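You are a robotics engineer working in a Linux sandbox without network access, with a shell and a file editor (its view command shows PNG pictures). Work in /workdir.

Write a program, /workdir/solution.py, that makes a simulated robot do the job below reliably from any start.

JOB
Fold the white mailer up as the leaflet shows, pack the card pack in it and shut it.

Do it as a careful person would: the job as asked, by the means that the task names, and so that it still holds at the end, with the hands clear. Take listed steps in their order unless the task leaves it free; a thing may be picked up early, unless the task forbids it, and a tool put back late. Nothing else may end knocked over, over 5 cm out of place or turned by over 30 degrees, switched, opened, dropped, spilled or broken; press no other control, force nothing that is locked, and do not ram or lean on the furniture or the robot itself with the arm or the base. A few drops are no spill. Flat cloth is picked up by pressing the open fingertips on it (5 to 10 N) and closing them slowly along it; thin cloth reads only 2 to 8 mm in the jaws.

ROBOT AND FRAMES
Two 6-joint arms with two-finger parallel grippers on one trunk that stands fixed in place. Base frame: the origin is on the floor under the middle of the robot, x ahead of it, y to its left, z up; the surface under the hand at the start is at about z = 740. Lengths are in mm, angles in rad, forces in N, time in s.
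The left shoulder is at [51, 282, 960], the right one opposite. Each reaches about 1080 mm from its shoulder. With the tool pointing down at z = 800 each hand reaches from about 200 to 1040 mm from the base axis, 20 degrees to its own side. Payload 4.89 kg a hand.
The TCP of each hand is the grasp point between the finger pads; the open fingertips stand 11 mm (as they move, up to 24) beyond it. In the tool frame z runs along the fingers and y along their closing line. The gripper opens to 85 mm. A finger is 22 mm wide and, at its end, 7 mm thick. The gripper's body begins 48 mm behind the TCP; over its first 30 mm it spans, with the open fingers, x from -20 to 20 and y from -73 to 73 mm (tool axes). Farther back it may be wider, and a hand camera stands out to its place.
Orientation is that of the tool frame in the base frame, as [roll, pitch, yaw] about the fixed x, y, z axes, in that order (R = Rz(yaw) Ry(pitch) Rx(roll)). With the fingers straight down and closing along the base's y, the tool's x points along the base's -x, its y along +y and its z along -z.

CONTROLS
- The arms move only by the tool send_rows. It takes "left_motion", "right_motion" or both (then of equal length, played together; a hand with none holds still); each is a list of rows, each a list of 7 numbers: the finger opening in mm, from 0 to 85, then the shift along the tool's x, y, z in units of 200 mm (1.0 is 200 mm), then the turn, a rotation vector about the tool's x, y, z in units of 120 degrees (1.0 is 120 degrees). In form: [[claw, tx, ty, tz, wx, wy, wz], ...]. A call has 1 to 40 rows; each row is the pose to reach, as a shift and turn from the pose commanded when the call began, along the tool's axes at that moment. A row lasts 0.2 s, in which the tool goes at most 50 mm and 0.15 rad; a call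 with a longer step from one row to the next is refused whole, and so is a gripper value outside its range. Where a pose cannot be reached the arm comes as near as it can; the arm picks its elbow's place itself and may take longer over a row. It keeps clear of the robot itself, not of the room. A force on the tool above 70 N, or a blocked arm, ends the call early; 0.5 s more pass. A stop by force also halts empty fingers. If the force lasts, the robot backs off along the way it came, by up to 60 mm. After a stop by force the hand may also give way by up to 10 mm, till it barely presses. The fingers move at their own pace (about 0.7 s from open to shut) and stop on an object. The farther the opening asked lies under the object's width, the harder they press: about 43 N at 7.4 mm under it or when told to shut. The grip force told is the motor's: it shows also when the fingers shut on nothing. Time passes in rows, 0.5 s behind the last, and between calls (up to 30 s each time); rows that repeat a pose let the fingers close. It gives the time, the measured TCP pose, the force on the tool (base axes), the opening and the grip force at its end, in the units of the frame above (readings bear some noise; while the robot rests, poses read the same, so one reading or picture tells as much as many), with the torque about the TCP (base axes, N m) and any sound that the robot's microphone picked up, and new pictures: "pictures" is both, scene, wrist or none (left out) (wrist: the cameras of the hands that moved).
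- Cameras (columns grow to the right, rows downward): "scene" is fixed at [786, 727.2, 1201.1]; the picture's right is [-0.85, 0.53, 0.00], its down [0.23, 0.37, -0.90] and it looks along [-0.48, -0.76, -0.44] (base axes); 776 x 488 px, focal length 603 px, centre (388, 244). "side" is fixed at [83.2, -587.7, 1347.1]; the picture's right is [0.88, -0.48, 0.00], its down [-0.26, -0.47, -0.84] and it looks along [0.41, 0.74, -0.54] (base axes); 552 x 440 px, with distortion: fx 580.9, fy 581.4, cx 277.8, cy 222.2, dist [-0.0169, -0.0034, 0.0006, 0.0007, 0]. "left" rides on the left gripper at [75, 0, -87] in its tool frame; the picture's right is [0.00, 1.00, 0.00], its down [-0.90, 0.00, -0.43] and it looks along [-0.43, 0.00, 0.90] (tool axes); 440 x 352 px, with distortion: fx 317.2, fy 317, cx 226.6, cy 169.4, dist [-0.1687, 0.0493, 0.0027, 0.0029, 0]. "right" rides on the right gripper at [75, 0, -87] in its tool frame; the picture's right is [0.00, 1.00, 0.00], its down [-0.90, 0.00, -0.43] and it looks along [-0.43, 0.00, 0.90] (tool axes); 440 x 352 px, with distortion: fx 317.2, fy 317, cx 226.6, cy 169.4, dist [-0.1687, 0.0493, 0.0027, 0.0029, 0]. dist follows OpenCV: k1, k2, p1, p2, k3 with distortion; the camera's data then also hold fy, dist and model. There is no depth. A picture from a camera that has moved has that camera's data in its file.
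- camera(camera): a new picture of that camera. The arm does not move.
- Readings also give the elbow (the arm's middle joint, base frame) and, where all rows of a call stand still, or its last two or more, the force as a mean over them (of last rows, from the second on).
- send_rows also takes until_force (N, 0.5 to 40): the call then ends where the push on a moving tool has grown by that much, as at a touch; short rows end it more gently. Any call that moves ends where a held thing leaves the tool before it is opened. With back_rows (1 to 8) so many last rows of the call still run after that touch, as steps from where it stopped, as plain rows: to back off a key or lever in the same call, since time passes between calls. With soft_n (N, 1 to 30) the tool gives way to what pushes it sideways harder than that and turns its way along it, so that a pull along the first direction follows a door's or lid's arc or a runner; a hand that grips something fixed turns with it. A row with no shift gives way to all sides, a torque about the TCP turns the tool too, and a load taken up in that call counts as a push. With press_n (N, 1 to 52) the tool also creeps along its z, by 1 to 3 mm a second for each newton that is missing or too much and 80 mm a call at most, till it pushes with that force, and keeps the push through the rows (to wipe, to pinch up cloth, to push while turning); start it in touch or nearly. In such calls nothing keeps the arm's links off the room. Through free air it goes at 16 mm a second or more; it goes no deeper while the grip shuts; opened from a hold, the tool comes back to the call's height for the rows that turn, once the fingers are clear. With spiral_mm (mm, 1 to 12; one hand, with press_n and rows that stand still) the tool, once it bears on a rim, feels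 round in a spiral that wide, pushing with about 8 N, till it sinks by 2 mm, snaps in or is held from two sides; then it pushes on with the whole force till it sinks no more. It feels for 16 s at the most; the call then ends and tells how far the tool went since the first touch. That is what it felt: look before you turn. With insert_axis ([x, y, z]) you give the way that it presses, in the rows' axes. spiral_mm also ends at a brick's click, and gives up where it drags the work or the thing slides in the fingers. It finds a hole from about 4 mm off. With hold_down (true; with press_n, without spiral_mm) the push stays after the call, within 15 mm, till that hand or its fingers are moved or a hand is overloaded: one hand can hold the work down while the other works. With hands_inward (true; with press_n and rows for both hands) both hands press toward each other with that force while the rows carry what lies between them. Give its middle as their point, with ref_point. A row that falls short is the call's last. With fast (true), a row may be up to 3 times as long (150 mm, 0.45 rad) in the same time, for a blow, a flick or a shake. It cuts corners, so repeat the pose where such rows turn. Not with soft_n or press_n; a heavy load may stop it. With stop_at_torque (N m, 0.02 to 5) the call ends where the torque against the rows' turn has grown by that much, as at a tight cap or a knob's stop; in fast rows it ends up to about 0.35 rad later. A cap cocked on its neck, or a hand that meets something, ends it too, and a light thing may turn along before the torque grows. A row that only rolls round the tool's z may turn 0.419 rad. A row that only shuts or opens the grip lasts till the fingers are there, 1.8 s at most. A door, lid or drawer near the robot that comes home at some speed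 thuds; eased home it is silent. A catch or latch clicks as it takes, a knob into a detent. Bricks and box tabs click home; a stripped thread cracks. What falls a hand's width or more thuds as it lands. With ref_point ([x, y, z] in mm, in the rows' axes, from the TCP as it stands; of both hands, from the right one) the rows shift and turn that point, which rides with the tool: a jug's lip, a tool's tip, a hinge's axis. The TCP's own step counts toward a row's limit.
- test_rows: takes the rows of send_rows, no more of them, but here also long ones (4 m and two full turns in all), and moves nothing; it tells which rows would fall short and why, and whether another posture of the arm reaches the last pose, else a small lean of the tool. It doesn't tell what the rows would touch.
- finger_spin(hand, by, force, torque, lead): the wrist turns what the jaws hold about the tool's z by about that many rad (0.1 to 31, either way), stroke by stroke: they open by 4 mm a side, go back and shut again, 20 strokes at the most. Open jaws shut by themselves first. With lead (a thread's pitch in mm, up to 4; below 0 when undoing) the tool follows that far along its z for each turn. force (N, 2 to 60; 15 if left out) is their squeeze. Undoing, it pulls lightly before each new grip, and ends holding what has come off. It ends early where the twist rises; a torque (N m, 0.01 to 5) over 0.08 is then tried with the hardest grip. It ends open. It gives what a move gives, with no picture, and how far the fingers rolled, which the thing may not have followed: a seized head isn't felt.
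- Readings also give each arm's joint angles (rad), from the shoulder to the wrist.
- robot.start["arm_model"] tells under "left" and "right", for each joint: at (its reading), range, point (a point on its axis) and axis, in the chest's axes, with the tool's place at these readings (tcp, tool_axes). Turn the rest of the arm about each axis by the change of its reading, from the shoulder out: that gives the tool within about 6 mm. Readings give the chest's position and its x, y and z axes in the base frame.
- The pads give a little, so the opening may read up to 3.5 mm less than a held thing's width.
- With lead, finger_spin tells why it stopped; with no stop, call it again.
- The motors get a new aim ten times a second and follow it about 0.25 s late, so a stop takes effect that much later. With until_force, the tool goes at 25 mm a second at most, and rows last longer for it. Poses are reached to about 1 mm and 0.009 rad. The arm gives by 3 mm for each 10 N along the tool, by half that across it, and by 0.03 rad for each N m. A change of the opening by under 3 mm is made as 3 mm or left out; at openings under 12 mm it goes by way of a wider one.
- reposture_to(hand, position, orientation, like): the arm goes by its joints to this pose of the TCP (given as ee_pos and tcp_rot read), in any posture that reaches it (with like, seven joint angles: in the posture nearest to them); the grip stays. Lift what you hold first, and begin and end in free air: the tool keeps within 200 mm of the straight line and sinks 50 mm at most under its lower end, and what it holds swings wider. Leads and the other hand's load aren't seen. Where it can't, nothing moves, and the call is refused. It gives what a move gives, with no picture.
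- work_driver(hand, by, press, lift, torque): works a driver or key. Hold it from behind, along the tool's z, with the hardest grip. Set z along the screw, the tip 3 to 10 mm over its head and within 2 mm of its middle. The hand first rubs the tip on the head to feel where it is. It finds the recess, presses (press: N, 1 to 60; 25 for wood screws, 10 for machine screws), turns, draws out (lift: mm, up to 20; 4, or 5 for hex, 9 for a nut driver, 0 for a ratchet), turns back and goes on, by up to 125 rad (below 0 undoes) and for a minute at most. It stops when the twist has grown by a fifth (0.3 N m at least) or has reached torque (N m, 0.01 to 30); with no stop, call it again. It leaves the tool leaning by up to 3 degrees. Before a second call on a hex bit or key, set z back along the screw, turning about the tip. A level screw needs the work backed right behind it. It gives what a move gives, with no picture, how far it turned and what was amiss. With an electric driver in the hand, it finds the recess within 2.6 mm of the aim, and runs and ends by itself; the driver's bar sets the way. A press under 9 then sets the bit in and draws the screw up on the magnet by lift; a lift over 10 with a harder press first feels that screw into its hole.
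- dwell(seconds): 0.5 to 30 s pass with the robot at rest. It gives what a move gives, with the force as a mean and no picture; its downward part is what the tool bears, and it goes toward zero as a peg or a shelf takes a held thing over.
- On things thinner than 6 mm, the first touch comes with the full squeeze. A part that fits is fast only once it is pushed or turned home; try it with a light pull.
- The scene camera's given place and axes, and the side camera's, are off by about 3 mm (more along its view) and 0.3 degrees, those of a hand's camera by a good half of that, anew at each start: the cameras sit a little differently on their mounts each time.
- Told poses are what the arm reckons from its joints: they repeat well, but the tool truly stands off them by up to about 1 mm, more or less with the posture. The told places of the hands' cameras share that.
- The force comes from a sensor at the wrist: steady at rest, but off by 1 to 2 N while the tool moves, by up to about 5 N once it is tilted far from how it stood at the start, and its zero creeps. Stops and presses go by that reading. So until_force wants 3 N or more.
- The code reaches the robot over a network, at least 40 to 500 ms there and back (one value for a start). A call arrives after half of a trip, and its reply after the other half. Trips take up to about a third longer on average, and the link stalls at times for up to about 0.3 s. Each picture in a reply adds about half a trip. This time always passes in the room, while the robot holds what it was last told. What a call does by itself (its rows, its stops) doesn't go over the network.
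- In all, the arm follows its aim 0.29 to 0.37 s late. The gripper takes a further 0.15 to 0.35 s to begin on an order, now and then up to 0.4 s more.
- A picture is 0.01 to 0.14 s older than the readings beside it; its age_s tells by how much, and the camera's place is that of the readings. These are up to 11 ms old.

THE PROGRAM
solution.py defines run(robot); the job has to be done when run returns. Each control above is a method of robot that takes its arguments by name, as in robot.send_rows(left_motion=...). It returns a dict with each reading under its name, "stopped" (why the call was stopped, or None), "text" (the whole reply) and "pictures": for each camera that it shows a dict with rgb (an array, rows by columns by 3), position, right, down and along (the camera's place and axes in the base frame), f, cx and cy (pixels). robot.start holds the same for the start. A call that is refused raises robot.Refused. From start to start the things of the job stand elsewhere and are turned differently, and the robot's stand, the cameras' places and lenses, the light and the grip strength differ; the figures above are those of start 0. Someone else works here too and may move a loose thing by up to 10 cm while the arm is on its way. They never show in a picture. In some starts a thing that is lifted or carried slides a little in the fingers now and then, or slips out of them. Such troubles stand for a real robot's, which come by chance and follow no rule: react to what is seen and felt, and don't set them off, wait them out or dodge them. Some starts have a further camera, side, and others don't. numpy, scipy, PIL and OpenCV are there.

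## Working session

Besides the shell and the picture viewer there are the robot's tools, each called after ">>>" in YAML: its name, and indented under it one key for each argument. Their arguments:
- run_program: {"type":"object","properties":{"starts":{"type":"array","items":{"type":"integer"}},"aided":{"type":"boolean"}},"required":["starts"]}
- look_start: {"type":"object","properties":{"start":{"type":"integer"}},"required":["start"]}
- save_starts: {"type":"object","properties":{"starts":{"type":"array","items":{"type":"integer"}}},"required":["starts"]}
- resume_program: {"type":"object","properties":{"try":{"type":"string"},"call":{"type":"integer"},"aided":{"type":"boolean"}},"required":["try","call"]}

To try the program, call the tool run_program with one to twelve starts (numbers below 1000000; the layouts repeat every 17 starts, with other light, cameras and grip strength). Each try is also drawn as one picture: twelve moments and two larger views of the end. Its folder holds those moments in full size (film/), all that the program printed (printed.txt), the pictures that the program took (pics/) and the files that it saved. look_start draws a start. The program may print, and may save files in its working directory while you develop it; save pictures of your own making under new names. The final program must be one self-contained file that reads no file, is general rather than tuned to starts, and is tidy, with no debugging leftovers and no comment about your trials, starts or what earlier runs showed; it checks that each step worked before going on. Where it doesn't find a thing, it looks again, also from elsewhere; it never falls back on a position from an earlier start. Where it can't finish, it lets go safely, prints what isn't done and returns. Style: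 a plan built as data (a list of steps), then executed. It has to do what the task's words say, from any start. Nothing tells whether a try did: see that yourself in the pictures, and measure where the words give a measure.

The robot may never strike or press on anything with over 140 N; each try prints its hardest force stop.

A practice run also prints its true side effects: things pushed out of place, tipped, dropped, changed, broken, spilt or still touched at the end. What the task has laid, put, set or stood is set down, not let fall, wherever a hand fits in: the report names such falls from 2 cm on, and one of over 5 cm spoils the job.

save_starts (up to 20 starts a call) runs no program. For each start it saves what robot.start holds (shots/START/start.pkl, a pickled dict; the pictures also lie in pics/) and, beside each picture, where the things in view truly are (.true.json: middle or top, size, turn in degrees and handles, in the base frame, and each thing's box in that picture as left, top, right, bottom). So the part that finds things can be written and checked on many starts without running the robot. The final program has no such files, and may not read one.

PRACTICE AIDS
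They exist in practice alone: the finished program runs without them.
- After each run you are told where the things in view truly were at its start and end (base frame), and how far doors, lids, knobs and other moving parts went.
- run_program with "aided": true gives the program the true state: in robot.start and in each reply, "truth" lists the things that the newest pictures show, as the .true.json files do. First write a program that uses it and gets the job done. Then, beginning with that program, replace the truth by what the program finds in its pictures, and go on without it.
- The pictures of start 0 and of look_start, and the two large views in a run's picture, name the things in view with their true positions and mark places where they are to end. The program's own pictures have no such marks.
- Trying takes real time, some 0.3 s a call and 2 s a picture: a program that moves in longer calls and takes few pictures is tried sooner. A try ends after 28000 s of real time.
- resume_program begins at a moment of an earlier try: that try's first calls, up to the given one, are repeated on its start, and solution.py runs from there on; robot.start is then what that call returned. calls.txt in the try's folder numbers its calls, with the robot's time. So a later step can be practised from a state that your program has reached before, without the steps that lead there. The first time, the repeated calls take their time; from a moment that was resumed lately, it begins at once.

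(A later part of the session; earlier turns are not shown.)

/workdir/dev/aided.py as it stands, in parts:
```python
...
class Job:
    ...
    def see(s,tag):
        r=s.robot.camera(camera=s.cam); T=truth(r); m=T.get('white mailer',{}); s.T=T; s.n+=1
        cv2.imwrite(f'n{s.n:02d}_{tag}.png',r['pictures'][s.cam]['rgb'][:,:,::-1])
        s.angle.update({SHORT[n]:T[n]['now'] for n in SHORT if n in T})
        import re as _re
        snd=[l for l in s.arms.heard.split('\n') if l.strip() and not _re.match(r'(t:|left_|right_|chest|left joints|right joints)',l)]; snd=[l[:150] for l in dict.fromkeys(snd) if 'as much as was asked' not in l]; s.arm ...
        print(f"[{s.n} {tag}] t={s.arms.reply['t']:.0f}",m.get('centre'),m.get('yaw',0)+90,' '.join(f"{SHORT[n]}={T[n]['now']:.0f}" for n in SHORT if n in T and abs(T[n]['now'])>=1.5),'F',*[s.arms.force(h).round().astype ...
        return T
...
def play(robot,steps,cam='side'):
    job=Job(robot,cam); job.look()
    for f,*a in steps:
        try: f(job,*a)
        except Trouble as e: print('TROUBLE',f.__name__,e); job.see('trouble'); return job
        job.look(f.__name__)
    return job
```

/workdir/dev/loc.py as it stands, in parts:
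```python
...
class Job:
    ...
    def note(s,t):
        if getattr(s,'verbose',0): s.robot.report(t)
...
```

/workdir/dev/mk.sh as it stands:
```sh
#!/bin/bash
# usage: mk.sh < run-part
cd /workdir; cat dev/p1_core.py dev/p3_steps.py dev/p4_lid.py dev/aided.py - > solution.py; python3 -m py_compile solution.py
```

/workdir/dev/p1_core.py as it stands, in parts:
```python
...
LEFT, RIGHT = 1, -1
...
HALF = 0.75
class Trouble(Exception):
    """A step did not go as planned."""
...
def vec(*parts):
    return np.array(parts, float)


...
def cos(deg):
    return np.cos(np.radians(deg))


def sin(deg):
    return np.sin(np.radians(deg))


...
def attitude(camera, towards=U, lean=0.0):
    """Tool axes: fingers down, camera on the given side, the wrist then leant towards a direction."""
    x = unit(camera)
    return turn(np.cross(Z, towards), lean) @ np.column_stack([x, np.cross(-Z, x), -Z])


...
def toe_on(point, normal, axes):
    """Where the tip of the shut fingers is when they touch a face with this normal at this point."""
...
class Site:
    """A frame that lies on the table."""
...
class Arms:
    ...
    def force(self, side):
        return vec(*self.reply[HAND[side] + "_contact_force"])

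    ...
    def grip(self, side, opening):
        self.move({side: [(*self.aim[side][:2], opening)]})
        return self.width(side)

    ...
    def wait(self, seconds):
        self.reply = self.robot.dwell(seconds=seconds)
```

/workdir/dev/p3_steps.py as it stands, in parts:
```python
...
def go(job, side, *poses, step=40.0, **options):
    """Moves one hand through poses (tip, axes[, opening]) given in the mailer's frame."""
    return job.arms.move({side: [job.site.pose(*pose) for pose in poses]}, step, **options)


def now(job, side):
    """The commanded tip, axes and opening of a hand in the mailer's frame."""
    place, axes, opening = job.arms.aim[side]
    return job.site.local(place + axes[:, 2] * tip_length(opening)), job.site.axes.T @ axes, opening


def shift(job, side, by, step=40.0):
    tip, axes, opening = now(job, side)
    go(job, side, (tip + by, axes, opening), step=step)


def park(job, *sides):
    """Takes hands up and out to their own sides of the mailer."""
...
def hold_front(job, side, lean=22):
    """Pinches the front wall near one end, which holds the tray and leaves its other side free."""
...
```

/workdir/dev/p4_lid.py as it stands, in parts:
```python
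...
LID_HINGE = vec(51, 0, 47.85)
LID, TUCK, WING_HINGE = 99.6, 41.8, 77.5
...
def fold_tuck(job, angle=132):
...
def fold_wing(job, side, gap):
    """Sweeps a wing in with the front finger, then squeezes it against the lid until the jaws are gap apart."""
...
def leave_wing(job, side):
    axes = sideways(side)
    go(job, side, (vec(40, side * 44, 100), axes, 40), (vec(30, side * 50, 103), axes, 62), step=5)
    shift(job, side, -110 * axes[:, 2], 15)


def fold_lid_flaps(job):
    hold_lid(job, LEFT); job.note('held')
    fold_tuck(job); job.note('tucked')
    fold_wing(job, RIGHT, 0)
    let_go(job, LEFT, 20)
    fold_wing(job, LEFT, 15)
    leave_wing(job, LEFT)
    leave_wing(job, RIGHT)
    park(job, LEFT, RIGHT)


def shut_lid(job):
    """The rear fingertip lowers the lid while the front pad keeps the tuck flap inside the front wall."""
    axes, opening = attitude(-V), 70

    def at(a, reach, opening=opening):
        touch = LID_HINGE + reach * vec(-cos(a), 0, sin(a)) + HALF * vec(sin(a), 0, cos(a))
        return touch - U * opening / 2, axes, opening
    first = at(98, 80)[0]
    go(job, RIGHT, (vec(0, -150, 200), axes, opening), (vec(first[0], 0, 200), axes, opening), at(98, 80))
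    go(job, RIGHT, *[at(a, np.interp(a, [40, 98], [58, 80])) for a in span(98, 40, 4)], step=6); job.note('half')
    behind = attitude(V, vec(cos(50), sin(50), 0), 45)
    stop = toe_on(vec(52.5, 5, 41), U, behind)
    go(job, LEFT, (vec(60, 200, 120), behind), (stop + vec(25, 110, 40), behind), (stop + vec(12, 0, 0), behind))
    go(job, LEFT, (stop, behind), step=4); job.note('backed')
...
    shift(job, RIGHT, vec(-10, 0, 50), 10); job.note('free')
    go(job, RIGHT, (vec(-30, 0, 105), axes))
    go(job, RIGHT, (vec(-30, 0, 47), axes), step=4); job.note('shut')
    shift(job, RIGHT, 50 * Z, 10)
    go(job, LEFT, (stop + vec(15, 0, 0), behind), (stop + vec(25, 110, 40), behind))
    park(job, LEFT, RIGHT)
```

View /workdir/tmp/a.png

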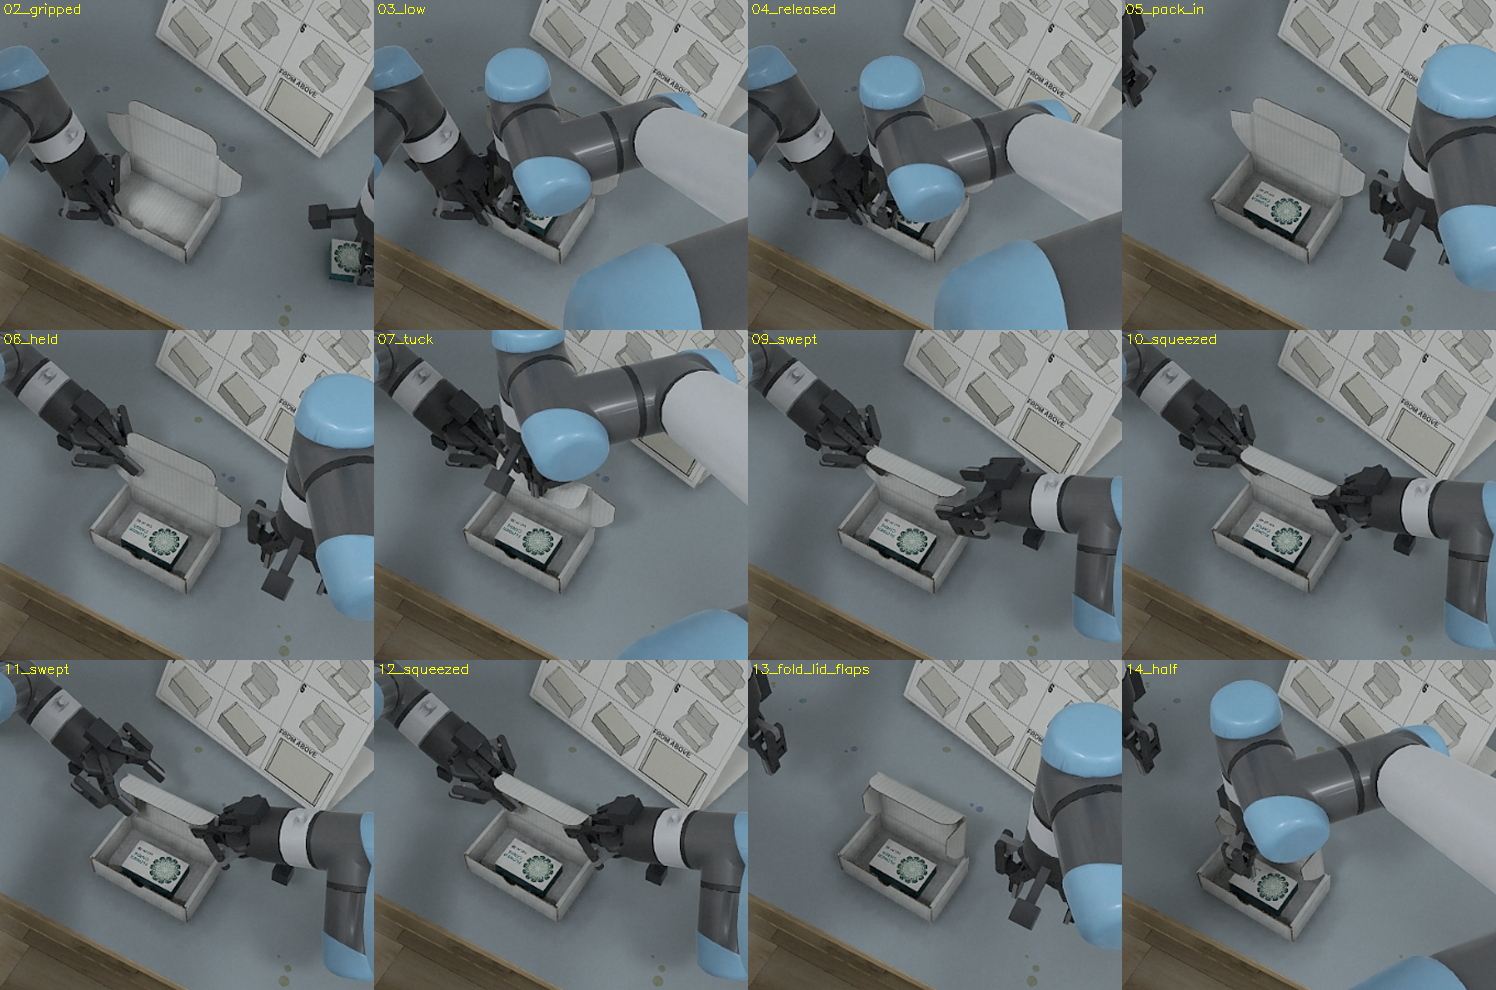

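```bash
cd /workdir
python3 - <<'E'
s=open('dev/p4_lid.py').read()
i=s.index('def shut_lid')
s=s[:i]+'''def shut_lid(job):
    """The front finger lowers the lid by its tuck flap and steers that inside; the rear finger then pushes it in."""
    axes, opening = attitude(-V), 56

    def at(u, z):
        """The pose with the tip of the front finger's pad at u, z."""
        return vec(u + opening / 2, 0, z), axes, opening
    behind = attitude(V, vec(cos(50), sin(50), 0), 45)
    stop = toe_on(vec(53, 5, 38), U, behind)
    go(job, LEFT, (vec(60, 200, 120), behind), (stop + vec(25, 110, 40), behind), (stop + vec(12, 0, 0), behind))
    go(job, LEFT, (stop, behind), step=4); job.note('backed')
    go(job, RIGHT, (vec(0, -150, 200), axes, opening), at(28, 200), at(28, 168))
    go(job, RIGHT, at(26, 157), at(10, 152), at(-8, 143), at(-26, 128), step=6); job.note('third')
    go(job, RIGHT, at(-38, 112), at(-47, 95), at(-52, 81), step=5); job.note('half')
    go(job, RIGHT, at(-39, 72), step=3); job.note('in')
    go(job, RIGHT, at(-41, 65), at(-45, 61), at(-48, 57), step=2); job.note('low')
    shift(job, RIGHT, vec(-10, 0, 50), 10); job.note('free')
    go(job, RIGHT, (vec(-30, 0, 105), axes))
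    go(job, RIGHT, (vec(-30, 0, 47), axes), step=4, until_force=8); job.note('shut')
    shift(job, RIGHT, 50 * Z, 10)
    go(job, LEFT, (stop + vec(15, 0, 0), behind), (stop + vec(25, 110, 40), behind))
    park(job, LEFT, RIGHT)
'''
open('dev/p4_lid.py','w').write(s)
E
dev/mk.sh <<'E'

def run(robot):
    job=play(robot,[(shut_lid,)]); job.arms.wait(10); print(job.see('end').get('card pack'))
E
```

```text
(no output)
```

>>> resume_program:
  try: "033_start13"
  call: 208
  aided: true

```text
start 13: the program ran to its end; ended at 537 s after 25 calls; force stops 0; side effects: card mailer lid is still touched; card mailer flap is still touched; picture: runs/034_start13/film.png
truly, at the start (base frame, mm): white mailer middle [439.0, 173.0, 741.0], turned -93.0 degrees; card pack middle [502.0, -143.0, 752.0], turned -71.0 degrees; white mailer inside top [443.0, 173.0, 742.0], turned -93.0 degrees; white mailer right lid wing middle [584.0, 71.0, 741.0], turned to 0.0 degrees (shut 90.0, open 0.0); white mailer right back ear middle [506.0, 64.0, 741.0], turned to 0.0 degrees (shut 90.0, open 0.0); white mailer right inner wall middle [431.0, 13.0, 741.0], turned to 0.0 degrees (shut 90.0, open 0.0); white mailer left inner wall middle [447.0, 333.0, 741.0], turned to 0.0 degrees (shut 90.0, open 0.0); white mailer right wall top middle [432.0, 38.0, 741.0], turned to -0.0 degrees (shut 90.0, open 0.0); white mailer left wall top middle [446.0, 308.0, 741.0], turned to -0.0 degrees (shut 90.0, open 0.0); white mailer left back ear middle [517.0, 274.0, 741.0], turned to 0.0 degrees (shut 90.0, open 0.0); white mailer right outer wall middle [433.0, 64.0, 741.0], turned to -0.0 degrees (shut 90.0, open 0.0); mailer leaflet middle [818.0, 147.0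, 873.0], turned -109.0 degrees; white mailer tuck flap middle [657.0, 162.0, 741.0], turned to -0.0 degrees (shut 90.0, open 0.0); white mailer left outer wall middle [444.0, 282.0, 741.0], turned to -0.0 degrees (shut 90.0, open 0.0); white mailer lid middle [586.0, 166.0, 741.0], turned to -0.0 degrees (shut 90.0, open 0.0); white mailer left lid wing middle [593.0, 260.0, 741.0], turned to 0.0 degrees (shut 90.0, open 0.0)
truly, at the end (base frame, mm): white mailer middle [395.0, -14.0, 798.0], turned 175.0 degrees; card pack middle [396.0, -11.0, 811.0], turned -5.0 degrees; white mailer tuck flap middle [393.0, -45.0, 959.0], turned to 66.1 degrees (shut 90.0, open 0.0); white mailer lid middle [391.0, -61.0, 901.0], turned to -7.4 degrees (shut 90.0, open 0.0); white mailer right lid wing middle [320.0, -38.0, 904.0], turned to 103.3 degrees (shut 90.0, open 0.0); white mailer left lid wing middle [471.0, -52.0, 903.0], turned to 88.3 degrees (shut 90.0, open 0.0); white mailer back wall middle [391.0, -62.0, 827.0], turned to 88.8 degrees (shut 90.0, open 0.0); white mailer right wall top middle [312.0, 0.0, 846.0], turned to 81.6 degrees (shut 90.0, open 0.0); white mailer left wall top middle [479.0, -16.0, 844.0], turned to 88.4 degrees (shut 90.0, open 0.0); white mailer right back ear middle [309.0, -33.0, 824.0], turned to 89.4 degrees (shut 90.0, open 0.0); white mailer right inner wall middle [315.0, -3.0, 824.0], turned to 97.5 degrees (shut 90.0, open 0.0); white mailer left inner wall middle [476.0, -18.0, 822.0], turned to 90.7 degrees (shut 90.0, open 0.0); white mailer right outer wall middle [310.0, -3.0, 822.0], turned to 89.4 degrees (shut 90.0, open 0.0); white mailer left outer wall middle [481.0, -19.0, 821.0], turned to 89.4 degrees (shut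 90.0, open 0.0); white mailer front wall middle [400.0, 40.0, 815.0], turned to 89.4 degrees (shut 90.0, open 0.0)
truly, parts that move: white mailer right lid wing turns from 90 (shut) to 0 (open) degrees: 0 at the start, 0 to 172.1 on the way, 103.3 at the end; white mailer right back ear turns from 90 (shut) to 0 (open) degrees: 0 at the start, 0 to 89.5 on the way, 89.4 at the end; white mailer right inner wall turns from 90 (shut) to 0 (open) degrees: 0 at the start, 0 to 97.5 on the way, 97.5 at the end; white mailer left inner wall turns from 90 (shut) to 0 (open) degrees: 0 at the start, 0 to 90.7 on the way, 90.7 at the end; white mailer right wall top turns from 90 (shut) to 0 (open) degrees: -0 at the start, -0 to 81.9 on the way, 81.6 at the end; white mailer left wall top turns from 90 (shut) to 0 (open) degrees: -0 at the start, -0 to 88.5 on the way, 88.4 at the end; white mailer left back ear turns from 90 (shut) to 0 (open) degrees: 0 at the start, 0 to 0 on the way, 0 at the end; white mailer right outer wall turns from 90 (shut) to 0 (open) degrees: -0 at the start, -0 to 89.5 on the way, 89.4 at the end
[1 look] t=484 [443.0, 176.0, 741.0] -5.0 F=89 B=89 T=69 lW=88 rW=104 rbe=89 lO=89 rO=89 lT=88 rT=82 lI=91 rI=97 F [0 0 0] [0 0 1] w 62 62
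[2 backed] t=491 [441.0, 176.0, 741.0] -4.0 F=89 B=90 Lid=3 T=69 lW=88 rW=104 rbe=89 lO=89 rO=90 lT=88 rT=82 lI=91 rI=97 F [0 0 2] [0 0 1] w 0 62
[3 third] t=499 [430.0, 178.0, 741.0] -5.0 F=89 B=92 Lid=4 T=69 lW=88 rW=103 rbe=90 lO=89 rO=90 lT=88 rT=82 lI=91 rI=97 F [ 0 -1  3] [ 1 -1  0] w 0 56
[4 half] t=503 [403.0, 181.0, 741.0] -4.0 F=89 B=92 Lid=5 T=75 lW=88 rW=103 rbe=90 lO=89 rO=90 lT=88 rT=82 lI=91 rI=97 F [ 0 -1  3] [ 1 -3 10] w 0 58
[5 in] t=506 [403.0, 181.0, 741.0] -5.0 F=89 B=92 Lid=-3 T=87 lW=88 rW=103 rbe=90 lO=89 rO=90 lT=88 rT=82 lI=91 rI=97 F [ 0 -1  2] [ 2 -3 22] w 0 60
[6 low] t=510 [402.0, 182.0, 741.0] -5.0 F=89 B=92 Lid=4 T=87 lW=88 rW=103 rbe=90 lO=89 rO=90 lT=88 rT=82 lI=91 rI=97 F [ 0 -1  2] [ 2 -7 45] w 0 62
[7 free] t=514 [380.0, 182.0, 741.0] -5.0 F=89 B=90 T=70 lW=88 rW=103 rbe=89 lO=89 rO=90 lT=88 rT=82 lI=91 rI=97 F [ 0 -1  3] [-1 -2  0] w 0 56 stopped in row 6 (right hand): the held thing left the tool; the commanded pose is now the measured onet: 513.6
[8 shut] t=517 [360.0, 184.0, 741.0] -5.0 F=89 B=90 Lid=-9 T=76 lW=88 rW=103 rbe=89 lO=89 rO=90 lT=88 rT=82 lI=91 rI=97 F [ 0 -1  2] [1 0 2] w 0 42
[9 shut_lid] t=525 [395.0, -14.0, 798.0] 265.0 F=89 B=89 Lid=-7 T=66 lW=88 rW=103 rbe=89 lO=89 rO=89 lT=88 rT=82 lI=91 rI=97 F [ 0  0 -1] [ 0 -1  0] w 0 40
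[10 end] t=536 [395.0, -14.0, 798.0] 265.0 F=89 B=89 Lid=-7 T=66 lW=88 rW=103 rbe=89 lO=89 rO=89 lT=88 rT=82 lI=91 rI=98 F [ 0  0 -1] [ 0 -1  0] w 0 40
{'name': 'card pack', 'centre': [396.0, -11.0, 811.0], 'size': [92.0, 56.0, 24.0], 'yaw': -5.0, 'tilt': 7, 'foot_top_z': [795.0, 826.0]}
```

```bash
cd /workdir; python3 - <<'E'
s=open('dev/p4_lid.py').read()
i=s.index('def shut_lid')
s=s[:i]+'''def shut_lid(job):
    """The front finger lowers the lid by its tuck flap and steers that inside; the rear finger then pushes it in."""
    axes, opening = attitude(-V), 56

    def at(u, z):
        """The pose with the tip of the front finger's pad at u, z."""
        return vec(u + opening / 2, 0, z), axes, opening

    def on_tuck(slope, tuck, reach=22):
        u, _, z = LID_HINGE + LID * vec(-cos(slope), 0, sin(slope)) + reach * vec(-cos(slope - tuck), 0, sin(slope - tuck))
        return at(u + np.interp(slope - tuck, [-5, 5], [0, 6.5]), z + HALF)
    behind = attitude(V, vec(cos(50), sin(50), 0), 45)
    stop = toe_on(vec(55, 5, 36), U, behind)
    go(job, LEFT, (vec(60, 200, 120), behind), (stop + vec(25, 110, 40), behind), (stop + vec(12, 0, 0), behind))
    go(job, LEFT, (stop, behind), step=4); job.note('backed')
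    go(job, RIGHT, (vec(0, -150, 200), axes, opening), at(36, 200), at(36, 164))
    go(job, RIGHT, on_tuck(90, 74), on_tuck(87, 80), on_tuck(80, 84), step=4); job.note('80')
    go(job, RIGHT, on_tuck(70, 86), on_tuck(60, 87), step=4); job.note('60')
    if job.angle['Lid'] < 20: raise Trouble('lid')
    go(job, RIGHT, on_tuck(50, 88, 24), on_tuck(40, 88, 27), at(-50, 80), step=4); job.note('half')
    go(job, RIGHT, at(-39, 72), step=3); job.note('in')
    go(job, RIGHT, at(-41, 65), at(-45, 61), at(-48, 57), step=2); job.note('low')
    shift(job, RIGHT, vec(-10, 0, 50), 10); job.note('free')
    go(job, RIGHT, (vec(-30, 0, 105), axes))
    go(job, RIGHT, (vec(-30, 0, 47), axes), step=4, until_force=8); job.note('shut')
    shift(job, RIGHT, 50 * Z, 10)
    go(job, LEFT, (stop + vec(15, 0, 0), behind), (stop + vec(25, 110, 40), behind))
    park(job, LEFT, RIGHT)
'''
open('dev/p4_lid.py','w').write(s)
E
dev/mk.sh <<'E'

def run(robot):
    job=play(robot,[(shut_lid,)]); job.arms.wait(10); print(job.see('end').get('card pack'))
E
```

```text
(no output)
```

>>> resume_program:
  try: "033_start13"
  call: 208
  aided: true

```text
start 13: the program ran to its end; ended at 514 s after 12 calls; force stops 0; side effects: card mailer lid is still touched; picture: runs/035_start13/film.png
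truly, at the start (base frame, mm): white mailer middle [439.0, 173.0, 741.0], turned -93.0 degrees; card pack middle [502.0, -143.0, 752.0], turned -71.0 degrees; white mailer inside top [443.0, 173.0, 742.0], turned -93.0 degrees; white mailer right lid wing middle [584.0, 71.0, 741.0], turned to 0.0 degrees (shut 90.0, open 0.0); white mailer right back ear middle [506.0, 64.0, 741.0], turned to 0.0 degrees (shut 90.0, open 0.0); white mailer right inner wall middle [431.0, 13.0, 741.0], turned to 0.0 degrees (shut 90.0, open 0.0); white mailer left inner wall middle [447.0, 333.0, 741.0], turned to 0.0 degrees (shut 90.0, open 0.0); white mailer right wall top middle [432.0, 38.0, 741.0], turned to -0.0 degrees (shut 90.0, open 0.0); white mailer left wall top middle [446.0, 308.0, 741.0], turned to -0.0 degrees (shut 90.0, open 0.0); white mailer left back ear middle [517.0, 274.0, 741.0], turned to 0.0 degrees (shut 90.0, open 0.0); white mailer right outer wall middle [433.0, 64.0, 741.0], turned to -0.0 degrees (shut 90.0, open 0.0); mailer leaflet middle [818.0, 147.0, 873.0], turned -109.0 degrees; white mailer tuck flap middle [657.0, 162.0, 741.0], turned to -0.0 degrees (shut 90.0, open 0.0); white mailer left outer wall middle [444.0, 282.0, 741.0], turned to -0.0 degrees (shut 90.0, open 0.0); white mailer lid middle [586.0, 166.0, 741.0], turned to -0.0 degrees (shut 90.0, open 0.0); white mailer left lid wing middle [593.0, 260.0, 741.0], turned to 0.0 degrees (shut 90.0, open 0.0)
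truly, at the end (base frame, mm): white mailer middle [440.0, 176.0, 741.0], turned -94.0 degrees; card pack middle [439.0, 178.0, 754.0], turned 86.0 degrees; white mailer inside top [444.0, 176.0, 742.0], turned -94.0 degrees; white mailer tuck flap middle [457.0, 175.0, 892.0], turned to 69.4 degrees (shut 90.0, open 0.0); white mailer back wall middle [490.0, 173.0, 765.0], turned to 91.6 degrees (shut 90.0, open 0.0); white mailer lid middle [484.0, 174.0, 837.0], turned to 5.5 degrees (shut 90.0, open 0.0); white mailer right lid wing middle [462.0, 101.0, 837.0], turned to 103.4 degrees (shut 90.0, open 0.0); white mailer left lid wing middle [472.0, 252.0, 837.0], turned to 88.3 degrees (shut 90.0, open 0.0); white mailer left wall top middle [446.0, 260.0, 788.0], turned to 88.4 degrees (shut 90.0, open 0.0); white mailer left inner wall middle [445.0, 257.0, 765.0], turned to 90.7 degrees (shut 90.0, open 0.0); white mailer left outer wall middle [446.0, 262.0, 765.0], turned to 89.4 degrees (shut 90.0, open 0.0); white mailer right inner wall middle [435.0, 96.0, 766.0], turned to 97.4 degrees (shut 90.0, open 0.0); white mailer right wall top middle [435.0, 93.0, 788.0], turned to 81.6 degrees (shut 90.0, open 0.0); white mailer right outer wall middle [435.0, 91.0, 765.0], turned to 89.5 degrees (shut 90.0, open 0.0); white mailer front wall middle [389.0, 180.0, 764.0], turned to 89.4 degrees (shut 90.0, open 0.0); mailer leaflet middle [818.0, 147.0, 873.0], turned -109.0 degrees
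truly, parts that move: white mailer right lid wing turns from 90 (shut) to 0 (open) degrees: 0 at the start, 0 to 103.6 on the way, 103.4 at the end; white mailer right back ear turns from 90 (shut) to 0 (open) degrees: 0 at the start, 0 to 0 on the way, 0 at the end; white mailer right inner wall turns from 90 (shut) to 0 (open) degrees: 0 at the start, 0 to 97.4 on the way, 97.4 at the end; white mailer left inner wall turns from 90 (shut) to 0 (open) degrees: 0 at the start, 0 to 90.7 on the way, 90.7 at the end; white mailer right wall top turns from 90 (shut) to 0 (open) degrees: -0 at the start, -0 to 81.6 on the way, 81.6 at the end; white mailer left wall top turns from 90 (shut) to 0 (open) degrees: -0 at the start, -0 to 88.4 on the way, 88.4 at the end; white mailer left back ear turns from 90 (shut) to 0 (open) degrees: 0 at the start, 0 to 0 on the way, 0 at the end; white mailer right outer wall turns from 90 (shut) to 0 (open) degrees: -0 at the start, -0 to 89.5 on the way, 89.5 at the end
[1 look] t=484 [443.0, 176.0, 741.0] -5.0 F=89 B=89 T=69 lW=88 rW=104 lO=89 rO=89 lT=88 rT=82 lI=91 rI=97 F [0 0 0] [0 0 1] w 62 62
[2 backed] t=491 [441.0, 176.0, 741.0] -4.0 F=89 B=90 Lid=2 T=69 lW=88 rW=104 lO=89 rO=89 lT=88 rT=82 lI=91 rI=97 F [0 0 2] [0 0 0] w 0 62
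[3 80] t=499 [441.0, 176.0, 741.0] -4.0 F=89 B=92 Lid=10 T=80 lW=88 rW=104 lO=89 rO=90 lT=88 rT=82 lI=91 rI=97 F [-1  0  2] [ 1 -2  1] w 0 56
[4 60] t=502 [440.0, 176.0, 741.0] -4.0 F=89 B=92 Lid=6 T=69 lW=88 rW=103 lO=89 rO=90 lT=88 rT=82 lI=91 rI=97 F [-1  0  2] [ 0 -2  2] w 0 56
TROUBLE shut_lid lid
[5 trouble] t=502 [440.0, 176.0, 741.0] -4.0 F=89 B=92 Lid=6 T=69 lW=88 rW=103 lO=89 rO=90 lT=88 rT=82 lI=91 rI=97 F [-1  0  2] [ 0 -2  2] w 0 56
[6 end] t=514 [440.0, 176.0, 741.0] -4.0 F=89 B=92 Lid=6 T=69 lW=88 rW=103 lO=89 rO=90 lT=88 rT=82 lI=91 rI=97 F [-1  0  2] [ 0 -2  2] w 0 56
{'name': 'card pack', 'centre': [439.0, 178.0, 754.0], 'size': [92.0, 56.0, 24.0], 'yaw': 86.0, 'tilt': 0, 'foot_top_z': [742.0, 766.0]}
```

```bash
cd /workdir; python3 - <<'E'
s=open('dev/p4_lid.py').read()
i=s.index('def shut_lid')
s=s[:i]+'''def shut_lid(job):
    """The rear fingertip lowers the lid while the front pad keeps the tuck flap inside the front wall."""
    axes = attitude(-V)

    def at(a, reach, opening=72):
        touch = LID_HINGE + reach * vec(-cos(a), 0, sin(a)) + HALF * vec(sin(a), 0, cos(a))
        return touch - U * opening / 2 - 12 * V, axes, opening
    hold_front(job, LEFT)
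    first = at(98, 85)[0]
    go(job, RIGHT, (vec(0, -150, 200), axes, 72), (vec(first[0], first[1], 200), axes, 72), at(98, 85))
    for a in (96, 84, 78, 72, 66, 58):
        go(job, RIGHT, at(a, 85 if a > 70 else 80), step=4); job.arms.wait(0.5); print(job.arms.force(RIGHT), job.arms.force(LEFT)); job.note(str(a))
    if job.angle['Lid'] < 24: raise Trouble('lid')
    job.arms.grip(LEFT, 14); job.note('loose')
    go(job, LEFT, (vec(-52, 56, 56), now(job, LEFT)[1], 14), (vec(-70, 130, 90), now(job, LEFT)[1], 14), step=12)
    behind = attitude(V, vec(cos(50), sin(50), 0), 45)
    stop = toe_on(vec(54, 5, 34), U, behind)
    go(job, LEFT, (vec(20, 220, 110), behind), (stop + vec(25, 110, 40), behind), (stop + vec(12, 0, 0), behind))
    go(job, LEFT, (stop, behind), step=4); job.note('backed')
    go(job, RIGHT, at(50, 70), at(40, 58), step=3); job.note('half')
    go(job, RIGHT, at(39, 53, 65), at(38, 48, 60), at(36, 42, 56), at(36, 42, 56), step=3); job.note('in')
    go(job, RIGHT, at(30, 40, 56), at(25, 40, 56), at(18, 42, 56), at(11, 45, 56), step=2); job.note('low')
    if job.angle['Lid'] < 65: raise Trouble('lid')
    shift(job, RIGHT, vec(-10, 0, 50), 10); job.note('free')
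    go(job, RIGHT, (vec(-30, 0, 105), axes))
    go(job, RIGHT, (vec(-30, 0, 47), axes), step=4, until_force=8); job.note('shut')
    shift(job, RIGHT, 50 * Z, 10)
    go(job, LEFT, (stop + vec(15, 0, 0), behind), (stop + vec(25, 110, 40), behind))
    park(job, LEFT, RIGHT)
'''
open('dev/p4_lid.py','w').write(s)
E
dev/mk.sh <<'E'

def run(robot):
    job=play(robot,[(shut_lid,)]); job.arms.wait(10); print(job.see('end').get('card pack'))
E
```

```text
(no output)
```

>>> resume_program:
  try: "033_start13"
  call: 208
  aided: true

```text
start 13: the program ran to its end; ended at 550 s after 39 calls; force stops 0; side effects: card mailer lid is still touched; card mailer flap is still touched; picture: runs/036_start13/film.png
truly, at the start (base frame, mm): white mailer middle [439.0, 173.0, 741.0], turned -93.0 degrees; card pack middle [502.0, -143.0, 752.0], turned -71.0 degrees; white mailer inside top [443.0, 173.0, 742.0], turned -93.0 degrees; white mailer right lid wing middle [584.0, 71.0, 741.0], turned to 0.0 degrees (shut 90.0, open 0.0); white mailer right back ear middle [506.0, 64.0, 741.0], turned to 0.0 degrees (shut 90.0, open 0.0); white mailer right inner wall middle [431.0, 13.0, 741.0], turned to 0.0 degrees (shut 90.0, open 0.0); white mailer left inner wall middle [447.0, 333.0, 741.0], turned to 0.0 degrees (shut 90.0, open 0.0); white mailer right wall top middle [432.0, 38.0, 741.0], turned to -0.0 degrees (shut 90.0, open 0.0); white mailer left wall top middle [446.0, 308.0, 741.0], turned to -0.0 degrees (shut 90.0, open 0.0); white mailer left back ear middle [517.0, 274.0, 741.0], turned to 0.0 degrees (shut 90.0, open 0.0); white mailer right outer wall middle [433.0, 64.0, 741.0], turned to -0.0 degrees (shut 90.0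, open 0.0); mailer leaflet middle [818.0, 147.0, 873.0], turned -109.0 degrees; white mailer tuck flap middle [657.0, 162.0, 741.0], turned to -0.0 degrees (shut 90.0, open 0.0); white mailer left outer wall middle [444.0, 282.0, 741.0], turned to -0.0 degrees (shut 90.0, open 0.0); white mailer lid middle [586.0, 166.0, 741.0], turned to -0.0 degrees (shut 90.0, open 0.0); white mailer left lid wing middle [593.0, 260.0, 741.0], turned to 0.0 degrees (shut 90.0, open 0.0)
truly, at the end (base frame, mm): white mailer middle [405.0, 190.0, 747.0], turned -95.0 degrees; card pack middle [404.0, 181.0, 760.0], turned 70.0 degrees; white mailer inside top [409.0, 189.0, 747.0], turned -95.0 degrees; white mailer lid middle [452.0, 185.0, 836.0], turned to 18.3 degrees (shut 90.0, open 0.0); white mailer tuck flap middle [423.0, 188.0, 878.0], turned to 98.5 degrees (shut 90.0, open 0.0); white mailer right lid wing middle [428.0, 113.0, 835.0], turned to 103.2 degrees (shut 90.0, open 0.0); white mailer back wall middle [458.0, 184.0, 764.0], turned to 89.4 degrees (shut 90.0, open 0.0); white mailer right wall top middle [402.0, 106.0, 794.0], turned to 81.4 degrees (shut 90.0, open 0.0); white mailer right inner wall middle [400.0, 109.0, 771.0], turned to 97.6 degrees (shut 90.0, open 0.0); white mailer front wall middle [357.0, 194.0, 775.0], turned to 90.1 degrees (shut 90.0, open 0.0); white mailer right outer wall middle [400.0, 104.0, 770.0], turned to 89.5 degrees (shut 90.0, open 0.0); white mailer left lid wing middle [444.0, 270.0, 835.0], turned to 70.2 degrees (shut 90.0, open 0.0); white mailer left wall top middle [418.0, 272.0, 793.0], turned to 88.3 degrees (shut 90.0, open 0.0); white mailer left inner wall middle [416.0, 270.0, 771.0], turned to 90.8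 degrees (shut 90.0, open 0.0); white mailer left outer wall middle [416.0, 275.0, 770.0], turned to 89.4 degrees (shut 90.0, open 0.0); mailer leaflet middle [818.0, 147.0, 873.0], turned -109.0 degrees
truly, parts that move: white mailer right lid wing turns from 90 (shut) to 0 (open) degrees: 0 at the start, 0 to 103.6 on the way, 103.2 at the end; white mailer right back ear turns from 90 (shut) to 0 (open) degrees: 0 at the start, 0 to 0 on the way, 0 at the end; white mailer right inner wall turns from 90 (shut) to 0 (open) degrees: 0 at the start, 0 to 97.6 on the way, 97.6 at the end; white mailer left inner wall turns from 90 (shut) to 0 (open) degrees: 0 at the start, 0 to 90.8 on the way, 90.8 at the end; white mailer right wall top turns from 90 (shut) to 0 (open) degrees: -0 at the start, -0 to 81.6 on the way, 81.4 at the end; white mailer left wall top turns from 90 (shut) to 0 (open) degrees: -0 at the start, -0 to 88.4 on the way, 88.3 at the end; white mailer left back ear turns from 90 (shut) to 0 (open) degrees: 0 at the start, 0 to 0 on the way, 0 at the end; white mailer right outer wall turns from 90 (shut) to 0 (open) degrees: -0 at the start, -0 to 89.5 on the way, 89.5 at the end
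[1 look] t=484 [443.0, 176.0, 741.0] -5.0 F=89 B=89 T=69 lW=88 rW=104 lO=89 rO=89 lT=88 rT=82 lI=91 rI=97 F [0 0 0] [0 0 1] w 62 62
[ 0.5 -1.2  0.9] [0.5 1.  0.9]
[2 96] t=499 [442.0, 176.0, 741.0] -5.0 F=89 B=89 T=69 lW=88 rW=104 lO=89 rO=89 lT=88 rT=82 lI=91 rI=98 F [0 1 1] [ 0 -1  1] w 2 72
[ 3.2 -2.3  1.2] [-2.4  2.   0.2]
[3 84] t=503 [442.0, 176.0, 741.0] -6.0 F=89 B=90 Lid=4 T=69 lW=88 rW=104 lO=89 rO=90 lT=88 rT=82 lI=91 rI=98 F [-2  2  0] [ 3 -2  1] w 2 73
[10.8 -5.5  4.6] [-9.   3.7  0.3]
[4 78] t=506 [440.0, 175.0, 742.0] -7.0 F=89 B=88 Lid=6 T=69 lW=87 rW=104 lO=89 rO=89 lT=88 rT=82 rI=98 F [-9  4  0] [11 -6  5] w 2 74
[15.6 -9.3  9.2] [-13.3   7.    1.2]
[5 72] t=509 [438.0, 175.0, 743.0] -8.0 F=90 B=87 Lid=9 T=69 lW=85 rW=104 lO=89 rO=89 lT=88 rT=82 rI=98 F [-13   7   1] [16 -9  9] w 3 75
[ 18.8 -11.5  14.2] [-17.3   9.8   2.7]
[6 66] t=513 [435.0, 173.0, 744.0] -10.0 F=90 B=87 Lid=10 T=69 lW=80 rW=104 lO=89 rO=89 lT=88 rT=82 rI=98 F [-17  10   3] [ 19 -12  14] w 4 76
[ 6.2 -5.2  3.4] [-5.4  5.1  0.5]
[7 58] t=516 [442.0, 176.0, 742.0] -5.0 F=90 B=92 Lid=25 T=64 lW=51 rW=103 lO=89 rO=90 lT=88 rT=81 rI=98 F [-5  5  0] [ 6 -5  3] w 2 74
[8 loose] t=518 [433.0, 178.0, 741.0] -12.0 F=90 B=92 Lid=22 T=65 lW=53 rW=103 lO=89 rO=90 lT=88 rT=81 lI=91 rI=98 F [-1  2  1] [ 1 -3  1] w 14 73
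[9 backed] t=527 [420.0, 188.0, 741.0] -21.0 F=90 B=92 Lid=11 T=64 lW=70 rW=103 lO=89 rO=90 lT=88 rT=81 lI=91 rI=98 F [ 0 -1  2] [ 1 -1  0] w 0 72
[10 half] t=531 [402.0, 191.0, 741.0] -13.0 F=90 B=91 Lid=8 T=80 lW=70 rW=103 lO=89 rO=90 lT=88 rT=81 lI=91 rI=98 F [ 0 -1  2] [ 0 -1  1] w 0 73
[11 in] t=534 [406.0, 187.0, 749.0] -5.0 F=90 B=90 Lid=18 T=95 lW=70 rW=103 lO=89 rO=90 lT=88 rT=81 lI=91 rI=98 F [ 0 -1  2] [-2 -4 10] w 0 56
[12 low] t=538 [406.0, 188.0, 746.0] -5.0 F=90 B=89 Lid=18 T=97 lW=70 rW=103 lO=89 rO=90 lT=88 rT=81 lI=91 rI=98 F [ 0 -1  2] [ 2 -8 36] w 0 57
TROUBLE shut_lid lid
[13 trouble] t=538 [406.0, 188.0, 746.0] -5.0 F=90 B=89 Lid=18 T=97 lW=70 rW=103 lO=89 rO=90 lT=88 rT=81 lI=91 rI=98 F [ 0 -1  2] [ 2 -8 36] w 0 57
[14 end] t=550 [405.0, 190.0, 747.0] -5.0 F=90 B=89 Lid=18 T=98 lW=70 rW=103 lO=89 rO=90 lT=88 rT=81 lI=91 rI=98 F [ 0 -1  2] [ 2 -4 35] w 0 57
{'name': 'card pack', 'centre': [404.0, 181.0, 760.0], 'size': [92.0, 56.0, 24.0], 'yaw': 70.0, 'tilt': 6, 'foot_top_z': [743.0, 776.0]}
```

```bash
cd /workdir
python3 - <<'E'
s=open('dev/p4_lid.py').read()
i=s.index('def shut_lid')
s=s[:i]+'''def shut_lid(job):
    """The front finger lowers the lid by its tuck flap and steers that inside; the rear finger then pushes it in."""
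    axes, opening = attitude(-V), 56

    def at(u, z):
        """The pose with the tip of the front finger's pad at u, z."""
        return vec(u + opening / 2, 0, z), axes, opening

    def on_tuck(slope, tuck, reach=20):
        u, _, z = LID_HINGE + LID * vec(-cos(slope), 0, sin(slope)) + reach * vec(-cos(slope - tuck), 0, sin(slope - tuck))
        return at(u + np.interp(slope - tuck, [-5, 5], [0, 6.5]), z + HALF)
    behind = attitude(V, vec(cos(50), sin(50), 0), 45)
    stop = toe_on(vec(55, 5, 33), U, behind)
    go(job, RIGHT, (vec(0, -150, 200), axes, opening), at(37, 200), at(37, 164))
    go(job, RIGHT, on_tuck(90, 74), on_tuck(87, 80), on_tuck(80, 82), step=4); job.note('80')
    go(job, RIGHT, on_tuck(70, 83), on_tuck(60, 84), step=4); job.note('60')
    if job.angle['Lid'] < 20: raise Trouble('lid')
    go(job, LEFT, (vec(60, 200, 120), behind), (stop + vec(25, 110, 40), behind), (stop + vec(12, 0, 0), behind))
    go(job, LEFT, (stop, behind), step=4); job.note('backed')
    go(job, RIGHT, on_tuck(50, 86, 23), on_tuck(40, 88, 27), at(-50, 80), step=4); job.note('half')
    go(job, RIGHT, at(-39, 72), step=3); job.note('in')
    go(job, RIGHT, at(-41, 65), at(-45, 61), at(-48, 57), step=2); job.note('low')
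    if job.angle['Lid'] < 65: raise Trouble('lid')
    shift(job, RIGHT, vec(-10, 0, 50), 10); job.note('free')
    go(job, RIGHT, (vec(-30, 0, 105), axes))
    go(job, RIGHT, (vec(-30, 0, 47), axes), step=4, until_force=8); job.note('shut')
    shift(job, RIGHT, 50 * Z, 10)
    go(job, LEFT, (stop + vec(15, 0, 0), behind), (stop + vec(25, 110, 40), behind))
    park(job, LEFT, RIGHT)
'''
s=s.replace("fold_wing(job, LEFT, 15)","fold_wing(job, LEFT, 0)")
open('dev/p4_lid.py','w').write(s)
E
dev/mk.sh <<'E'

def rest(job):
    job.site=Site(440,174,-3); A=job.arms; A.aim[RIGHT]=(*A.aim[RIGHT][:2],0.0)
    A.grip(LEFT,8); job.note('sq')
    leave_wing(job, LEFT)
    leave_wing(job, RIGHT)
    park(job, LEFT, RIGHT)
def run(robot):
    job=play(robot,[(rest,),(shut_lid,)]); job.arms.wait(10); print(job.see('end').get('card pack'))
E
```

```text
(no output)
```

>>> resume_program:
  try: "033_start13"
  call: 202
  aided: true

```text
start 13: the program ran to its end; ended at 509 s after 17 calls; force stops 0; side effects: card mailer lid is still touched; picture: runs/037_start13/film.png
truly, at the start (base frame, mm): white mailer middle [439.0, 173.0, 741.0], turned -93.0 degrees; card pack middle [502.0, -143.0, 752.0], turned -71.0 degrees; white mailer inside top [443.0, 173.0, 742.0], turned -93.0 degrees; white mailer right lid wing middle [584.0, 71.0, 741.0], turned to 0.0 degrees (shut 90.0, open 0.0); white mailer right back ear middle [506.0, 64.0, 741.0], turned to 0.0 degrees (shut 90.0, open 0.0); white mailer right inner wall middle [431.0, 13.0, 741.0], turned to 0.0 degrees (shut 90.0, open 0.0); white mailer left inner wall middle [447.0, 333.0, 741.0], turned to 0.0 degrees (shut 90.0, open 0.0); white mailer right wall top middle [432.0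, 38.0, 741.0], turned to -0.0 degrees (shut 90.0, open 0.0); white mailer left wall top middle [446.0, 308.0, 741.0], turned to -0.0 degrees (shut 90.0, open 0.0); white mailer left back ear middle [517.0, 274.0, 741.0], turned to 0.0 degrees (shut 90.0, open 0.0); white mailer right outer wall middle [433.0, 64.0, 741.0], turned to -0.0 degrees (shut 90.0, open 0.0); mailer leaflet middle [818.0, 147.0, 873.0], turned -109.0 degrees; white mailer tuck flap middle [657.0, 162.0, 741.0], turned to -0.0 degrees (shut 90.0, open 0.0); white mailer left outer wall middle [444.0, 282.0, 741.0], turned to -0.0 degrees (shut 90.0, open 0.0); white mailer lid middle [586.0, 166.0, 741.0], turned to -0.0 degrees (shut 90.0, open 0.0); white mailer left lid wing middle [593.0, 260.0, 741.0], turned to 0.0 degrees (shut 90.0, open 0.0)
truly, at the end (base frame, mm): white mailer middle [441.0, 175.0, 741.0], turned -94.0 degrees; card pack middle [440.0, 176.0, 754.0], turned 86.0 degrees; white mailer inside top [445.0, 175.0, 742.0], turned -94.0 degrees; white mailer tuck flap middle [457.0, 174.0, 892.0], turned to 67.0 degrees (shut 90.0, open 0.0); white mailer lid middle [484.0, 172.0, 837.0], turned to 6.4 degrees (shut 90.0, open 0.0); white mailer right lid wing middle [462.0, 100.0, 837.0], turned to 103.4 degrees (shut 90.0, open 0.0); white mailer left lid wing middle [472.0, 249.0, 837.0], turned to 96.6 degrees (shut 90.0, open 0.0); white mailer back wall middle [491.0, 172.0, 765.0], turned to 91.6 degrees (shut 90.0, open 0.0); white mailer left wall top middle [447.0, 258.0, 788.0], turned to 88.4 degrees (shut 90.0, open 0.0); white mailer right wall top middle [436.0, 91.0, 788.0], turned to 81.7 degrees (shut 90.0, open 0.0); white mailer front wall middle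 [390.0, 178.0, 764.0], turned to 89.4 degrees (shut 90.0, open 0.0); white mailer right inner wall middle [436.0, 94.0, 766.0], turned to 97.3 degrees (shut 90.0, open 0.0); white mailer left inner wall middle [446.0, 256.0, 765.0], turned to 90.7 degrees (shut 90.0, open 0.0); white mailer left outer wall middle [447.0, 261.0, 765.0], turned to 89.4 degrees (shut 90.0, open 0.0); white mailer right outer wall middle [436.0, 89.0, 765.0], turned to 89.5 degrees (shut 90.0, open 0.0); mailer leaflet middle [818.0, 147.0, 873.0], turned -109.0 degrees
truly, parts that move: white mailer right lid wing turns from 90 (shut) to 0 (open) degrees: 0 at the start, 0 to 172.1 on the way, 103.4 at the end; white mailer right back ear turns from 90 (shut) to 0 (open) degrees: 0 at the start, 0 to 89.5 on the way, 89.5 at the end; white mailer right inner wall turns from 90 (shut) to 0 (open) degrees: 0 at the start, 0 to 97.3 on the way, 97.3 at the end; white mailer left inner wall turns from 90 (shut) to 0 (open) degrees: 0 at the start, 0 to 90.7 on the way, 90.7 at the end; white mailer right wall top turns from 90 (shut) to 0 (open) degrees: -0 at the start, -0 to 81.9 on the way, 81.7 at the end; white mailer left wall top turns from 90 (shut) to 0 (open) degrees: -0 at the start, -0 to 88.5 on the way, 88.4 at the end; white mailer left back ear turns from 90 (shut) to 0 (open) degrees: 0 at the start, 0 to 0 on the way, 0 at the end; white mailer right outer wall turns from 90 (shut) to 0 (open) degrees: -0 at the start, -0 to 89.5 on the way, 89.5 at the end
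[1 look] t=470 [444.0, 176.0, 741.0] -5.0 F=89 B=89 T=67 lW=161 rW=172 rbe=89 lO=89 rO=89 lT=88 rT=82 lI=91 rI=97 F [ 0 -1  2] [ 4 -1  1] w 15 7
[2 sq] t=472 [442.0, 175.0, 741.0] -4.0 F=89 B=89 T=67 lW=171 rW=172 rbe=89 lO=89 rO=89 lT=88 rT=82 lI=91 rI=97 F [0 0 2] [ 4 -2  1] w 8 7
[3 rest] t=486 [442.0, 175.0, 741.0] -4.0 F=89 B=89 T=67 lW=97 rW=104 rbe=89 lO=89 rO=89 lT=88 rT=82 lI=91 rI=97 F [ 0  0 -1] [ 0 -1  0] w 62 62
[4 80] t=494 [442.0, 175.0, 741.0] -4.0 F=89 B=91 Lid=8 T=81 lW=97 rW=104 rbe=89 lO=89 rO=90 lT=88 rT=82 lI=91 rI=97 F [ 0  0 -1] [ 0 -1  1] w 62 56
[5 60] t=497 [441.0, 175.0, 741.0] -4.0 F=89 B=92 Lid=6 T=67 lW=97 rW=103 rbe=90 lO=89 rO=90 lT=88 rT=82 lI=91 rI=97 F [ 0  0 -1] [ 1 -2  1] w 62 56
TROUBLE shut_lid lid
[6 trouble] t=497 [441.0, 175.0, 741.0] -4.0 F=89 B=92 Lid=6 T=67 lW=97 rW=103 rbe=90 lO=89 rO=90 lT=88 rT=82 lI=91 rI=97 F [ 0  0 -1] [ 1 -2  1] w 62 56
[7 end] t=509 [441.0, 175.0, 741.0] -4.0 F=89 B=92 Lid=6 T=67 lW=97 rW=103 rbe=90 lO=89 rO=90 lT=88 rT=82 lI=91 rI=97 F [ 0  0 -1] [ 0 -2  1] w 62 56
{'name': 'card pack', 'centre': [440.0, 176.0, 754.0], 'size': [92.0, 56.0, 24.0], 'yaw': 86.0, 'tilt': 0, 'foot_top_z': [742.0, 766.0]}
```

```bash
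cd /workdir
grep -n camera runs/037_start13/calls.txt | tail -7 | tr '\n' ';'
dev/mk.sh <<'E'

def test(job):
    axes=attitude(-V)
    def at(a,r=4):
        return LID_HINGE+100.5*vec(-cos(a),0,sin(a))-r*U+vec(0,0,np.interp(a,[60,90],[-0.5,2.0])),axes
    go(job, RIGHT, (vec(0, -150, 200), axes), (vec(46,0,200),axes),(vec(46,0,160),axes))
    for a in (90,85,80,75,70,62,54,46):
        go(job,RIGHT,at(a),step=2); job.arms.wait(0.5); print(job.arms.force(RIGHT)); job.note(str(a))
        if np.linalg.norm(job.arms.force(RIGHT))>15: break
    shift(job,RIGHT,vec(20,0,40),8); shift(job,RIGHT,40*Z)
def run(robot):
    job=play(robot,[(test,)])
E
```

```text
203:203 470.2 s camera;205:205 472.7 s camera;211:211 486.1 s camera;214:214 493.9 s camera;216:216 497.4 s camera;217:217 497.8 s camera;219:219 508.9 s camera;
```

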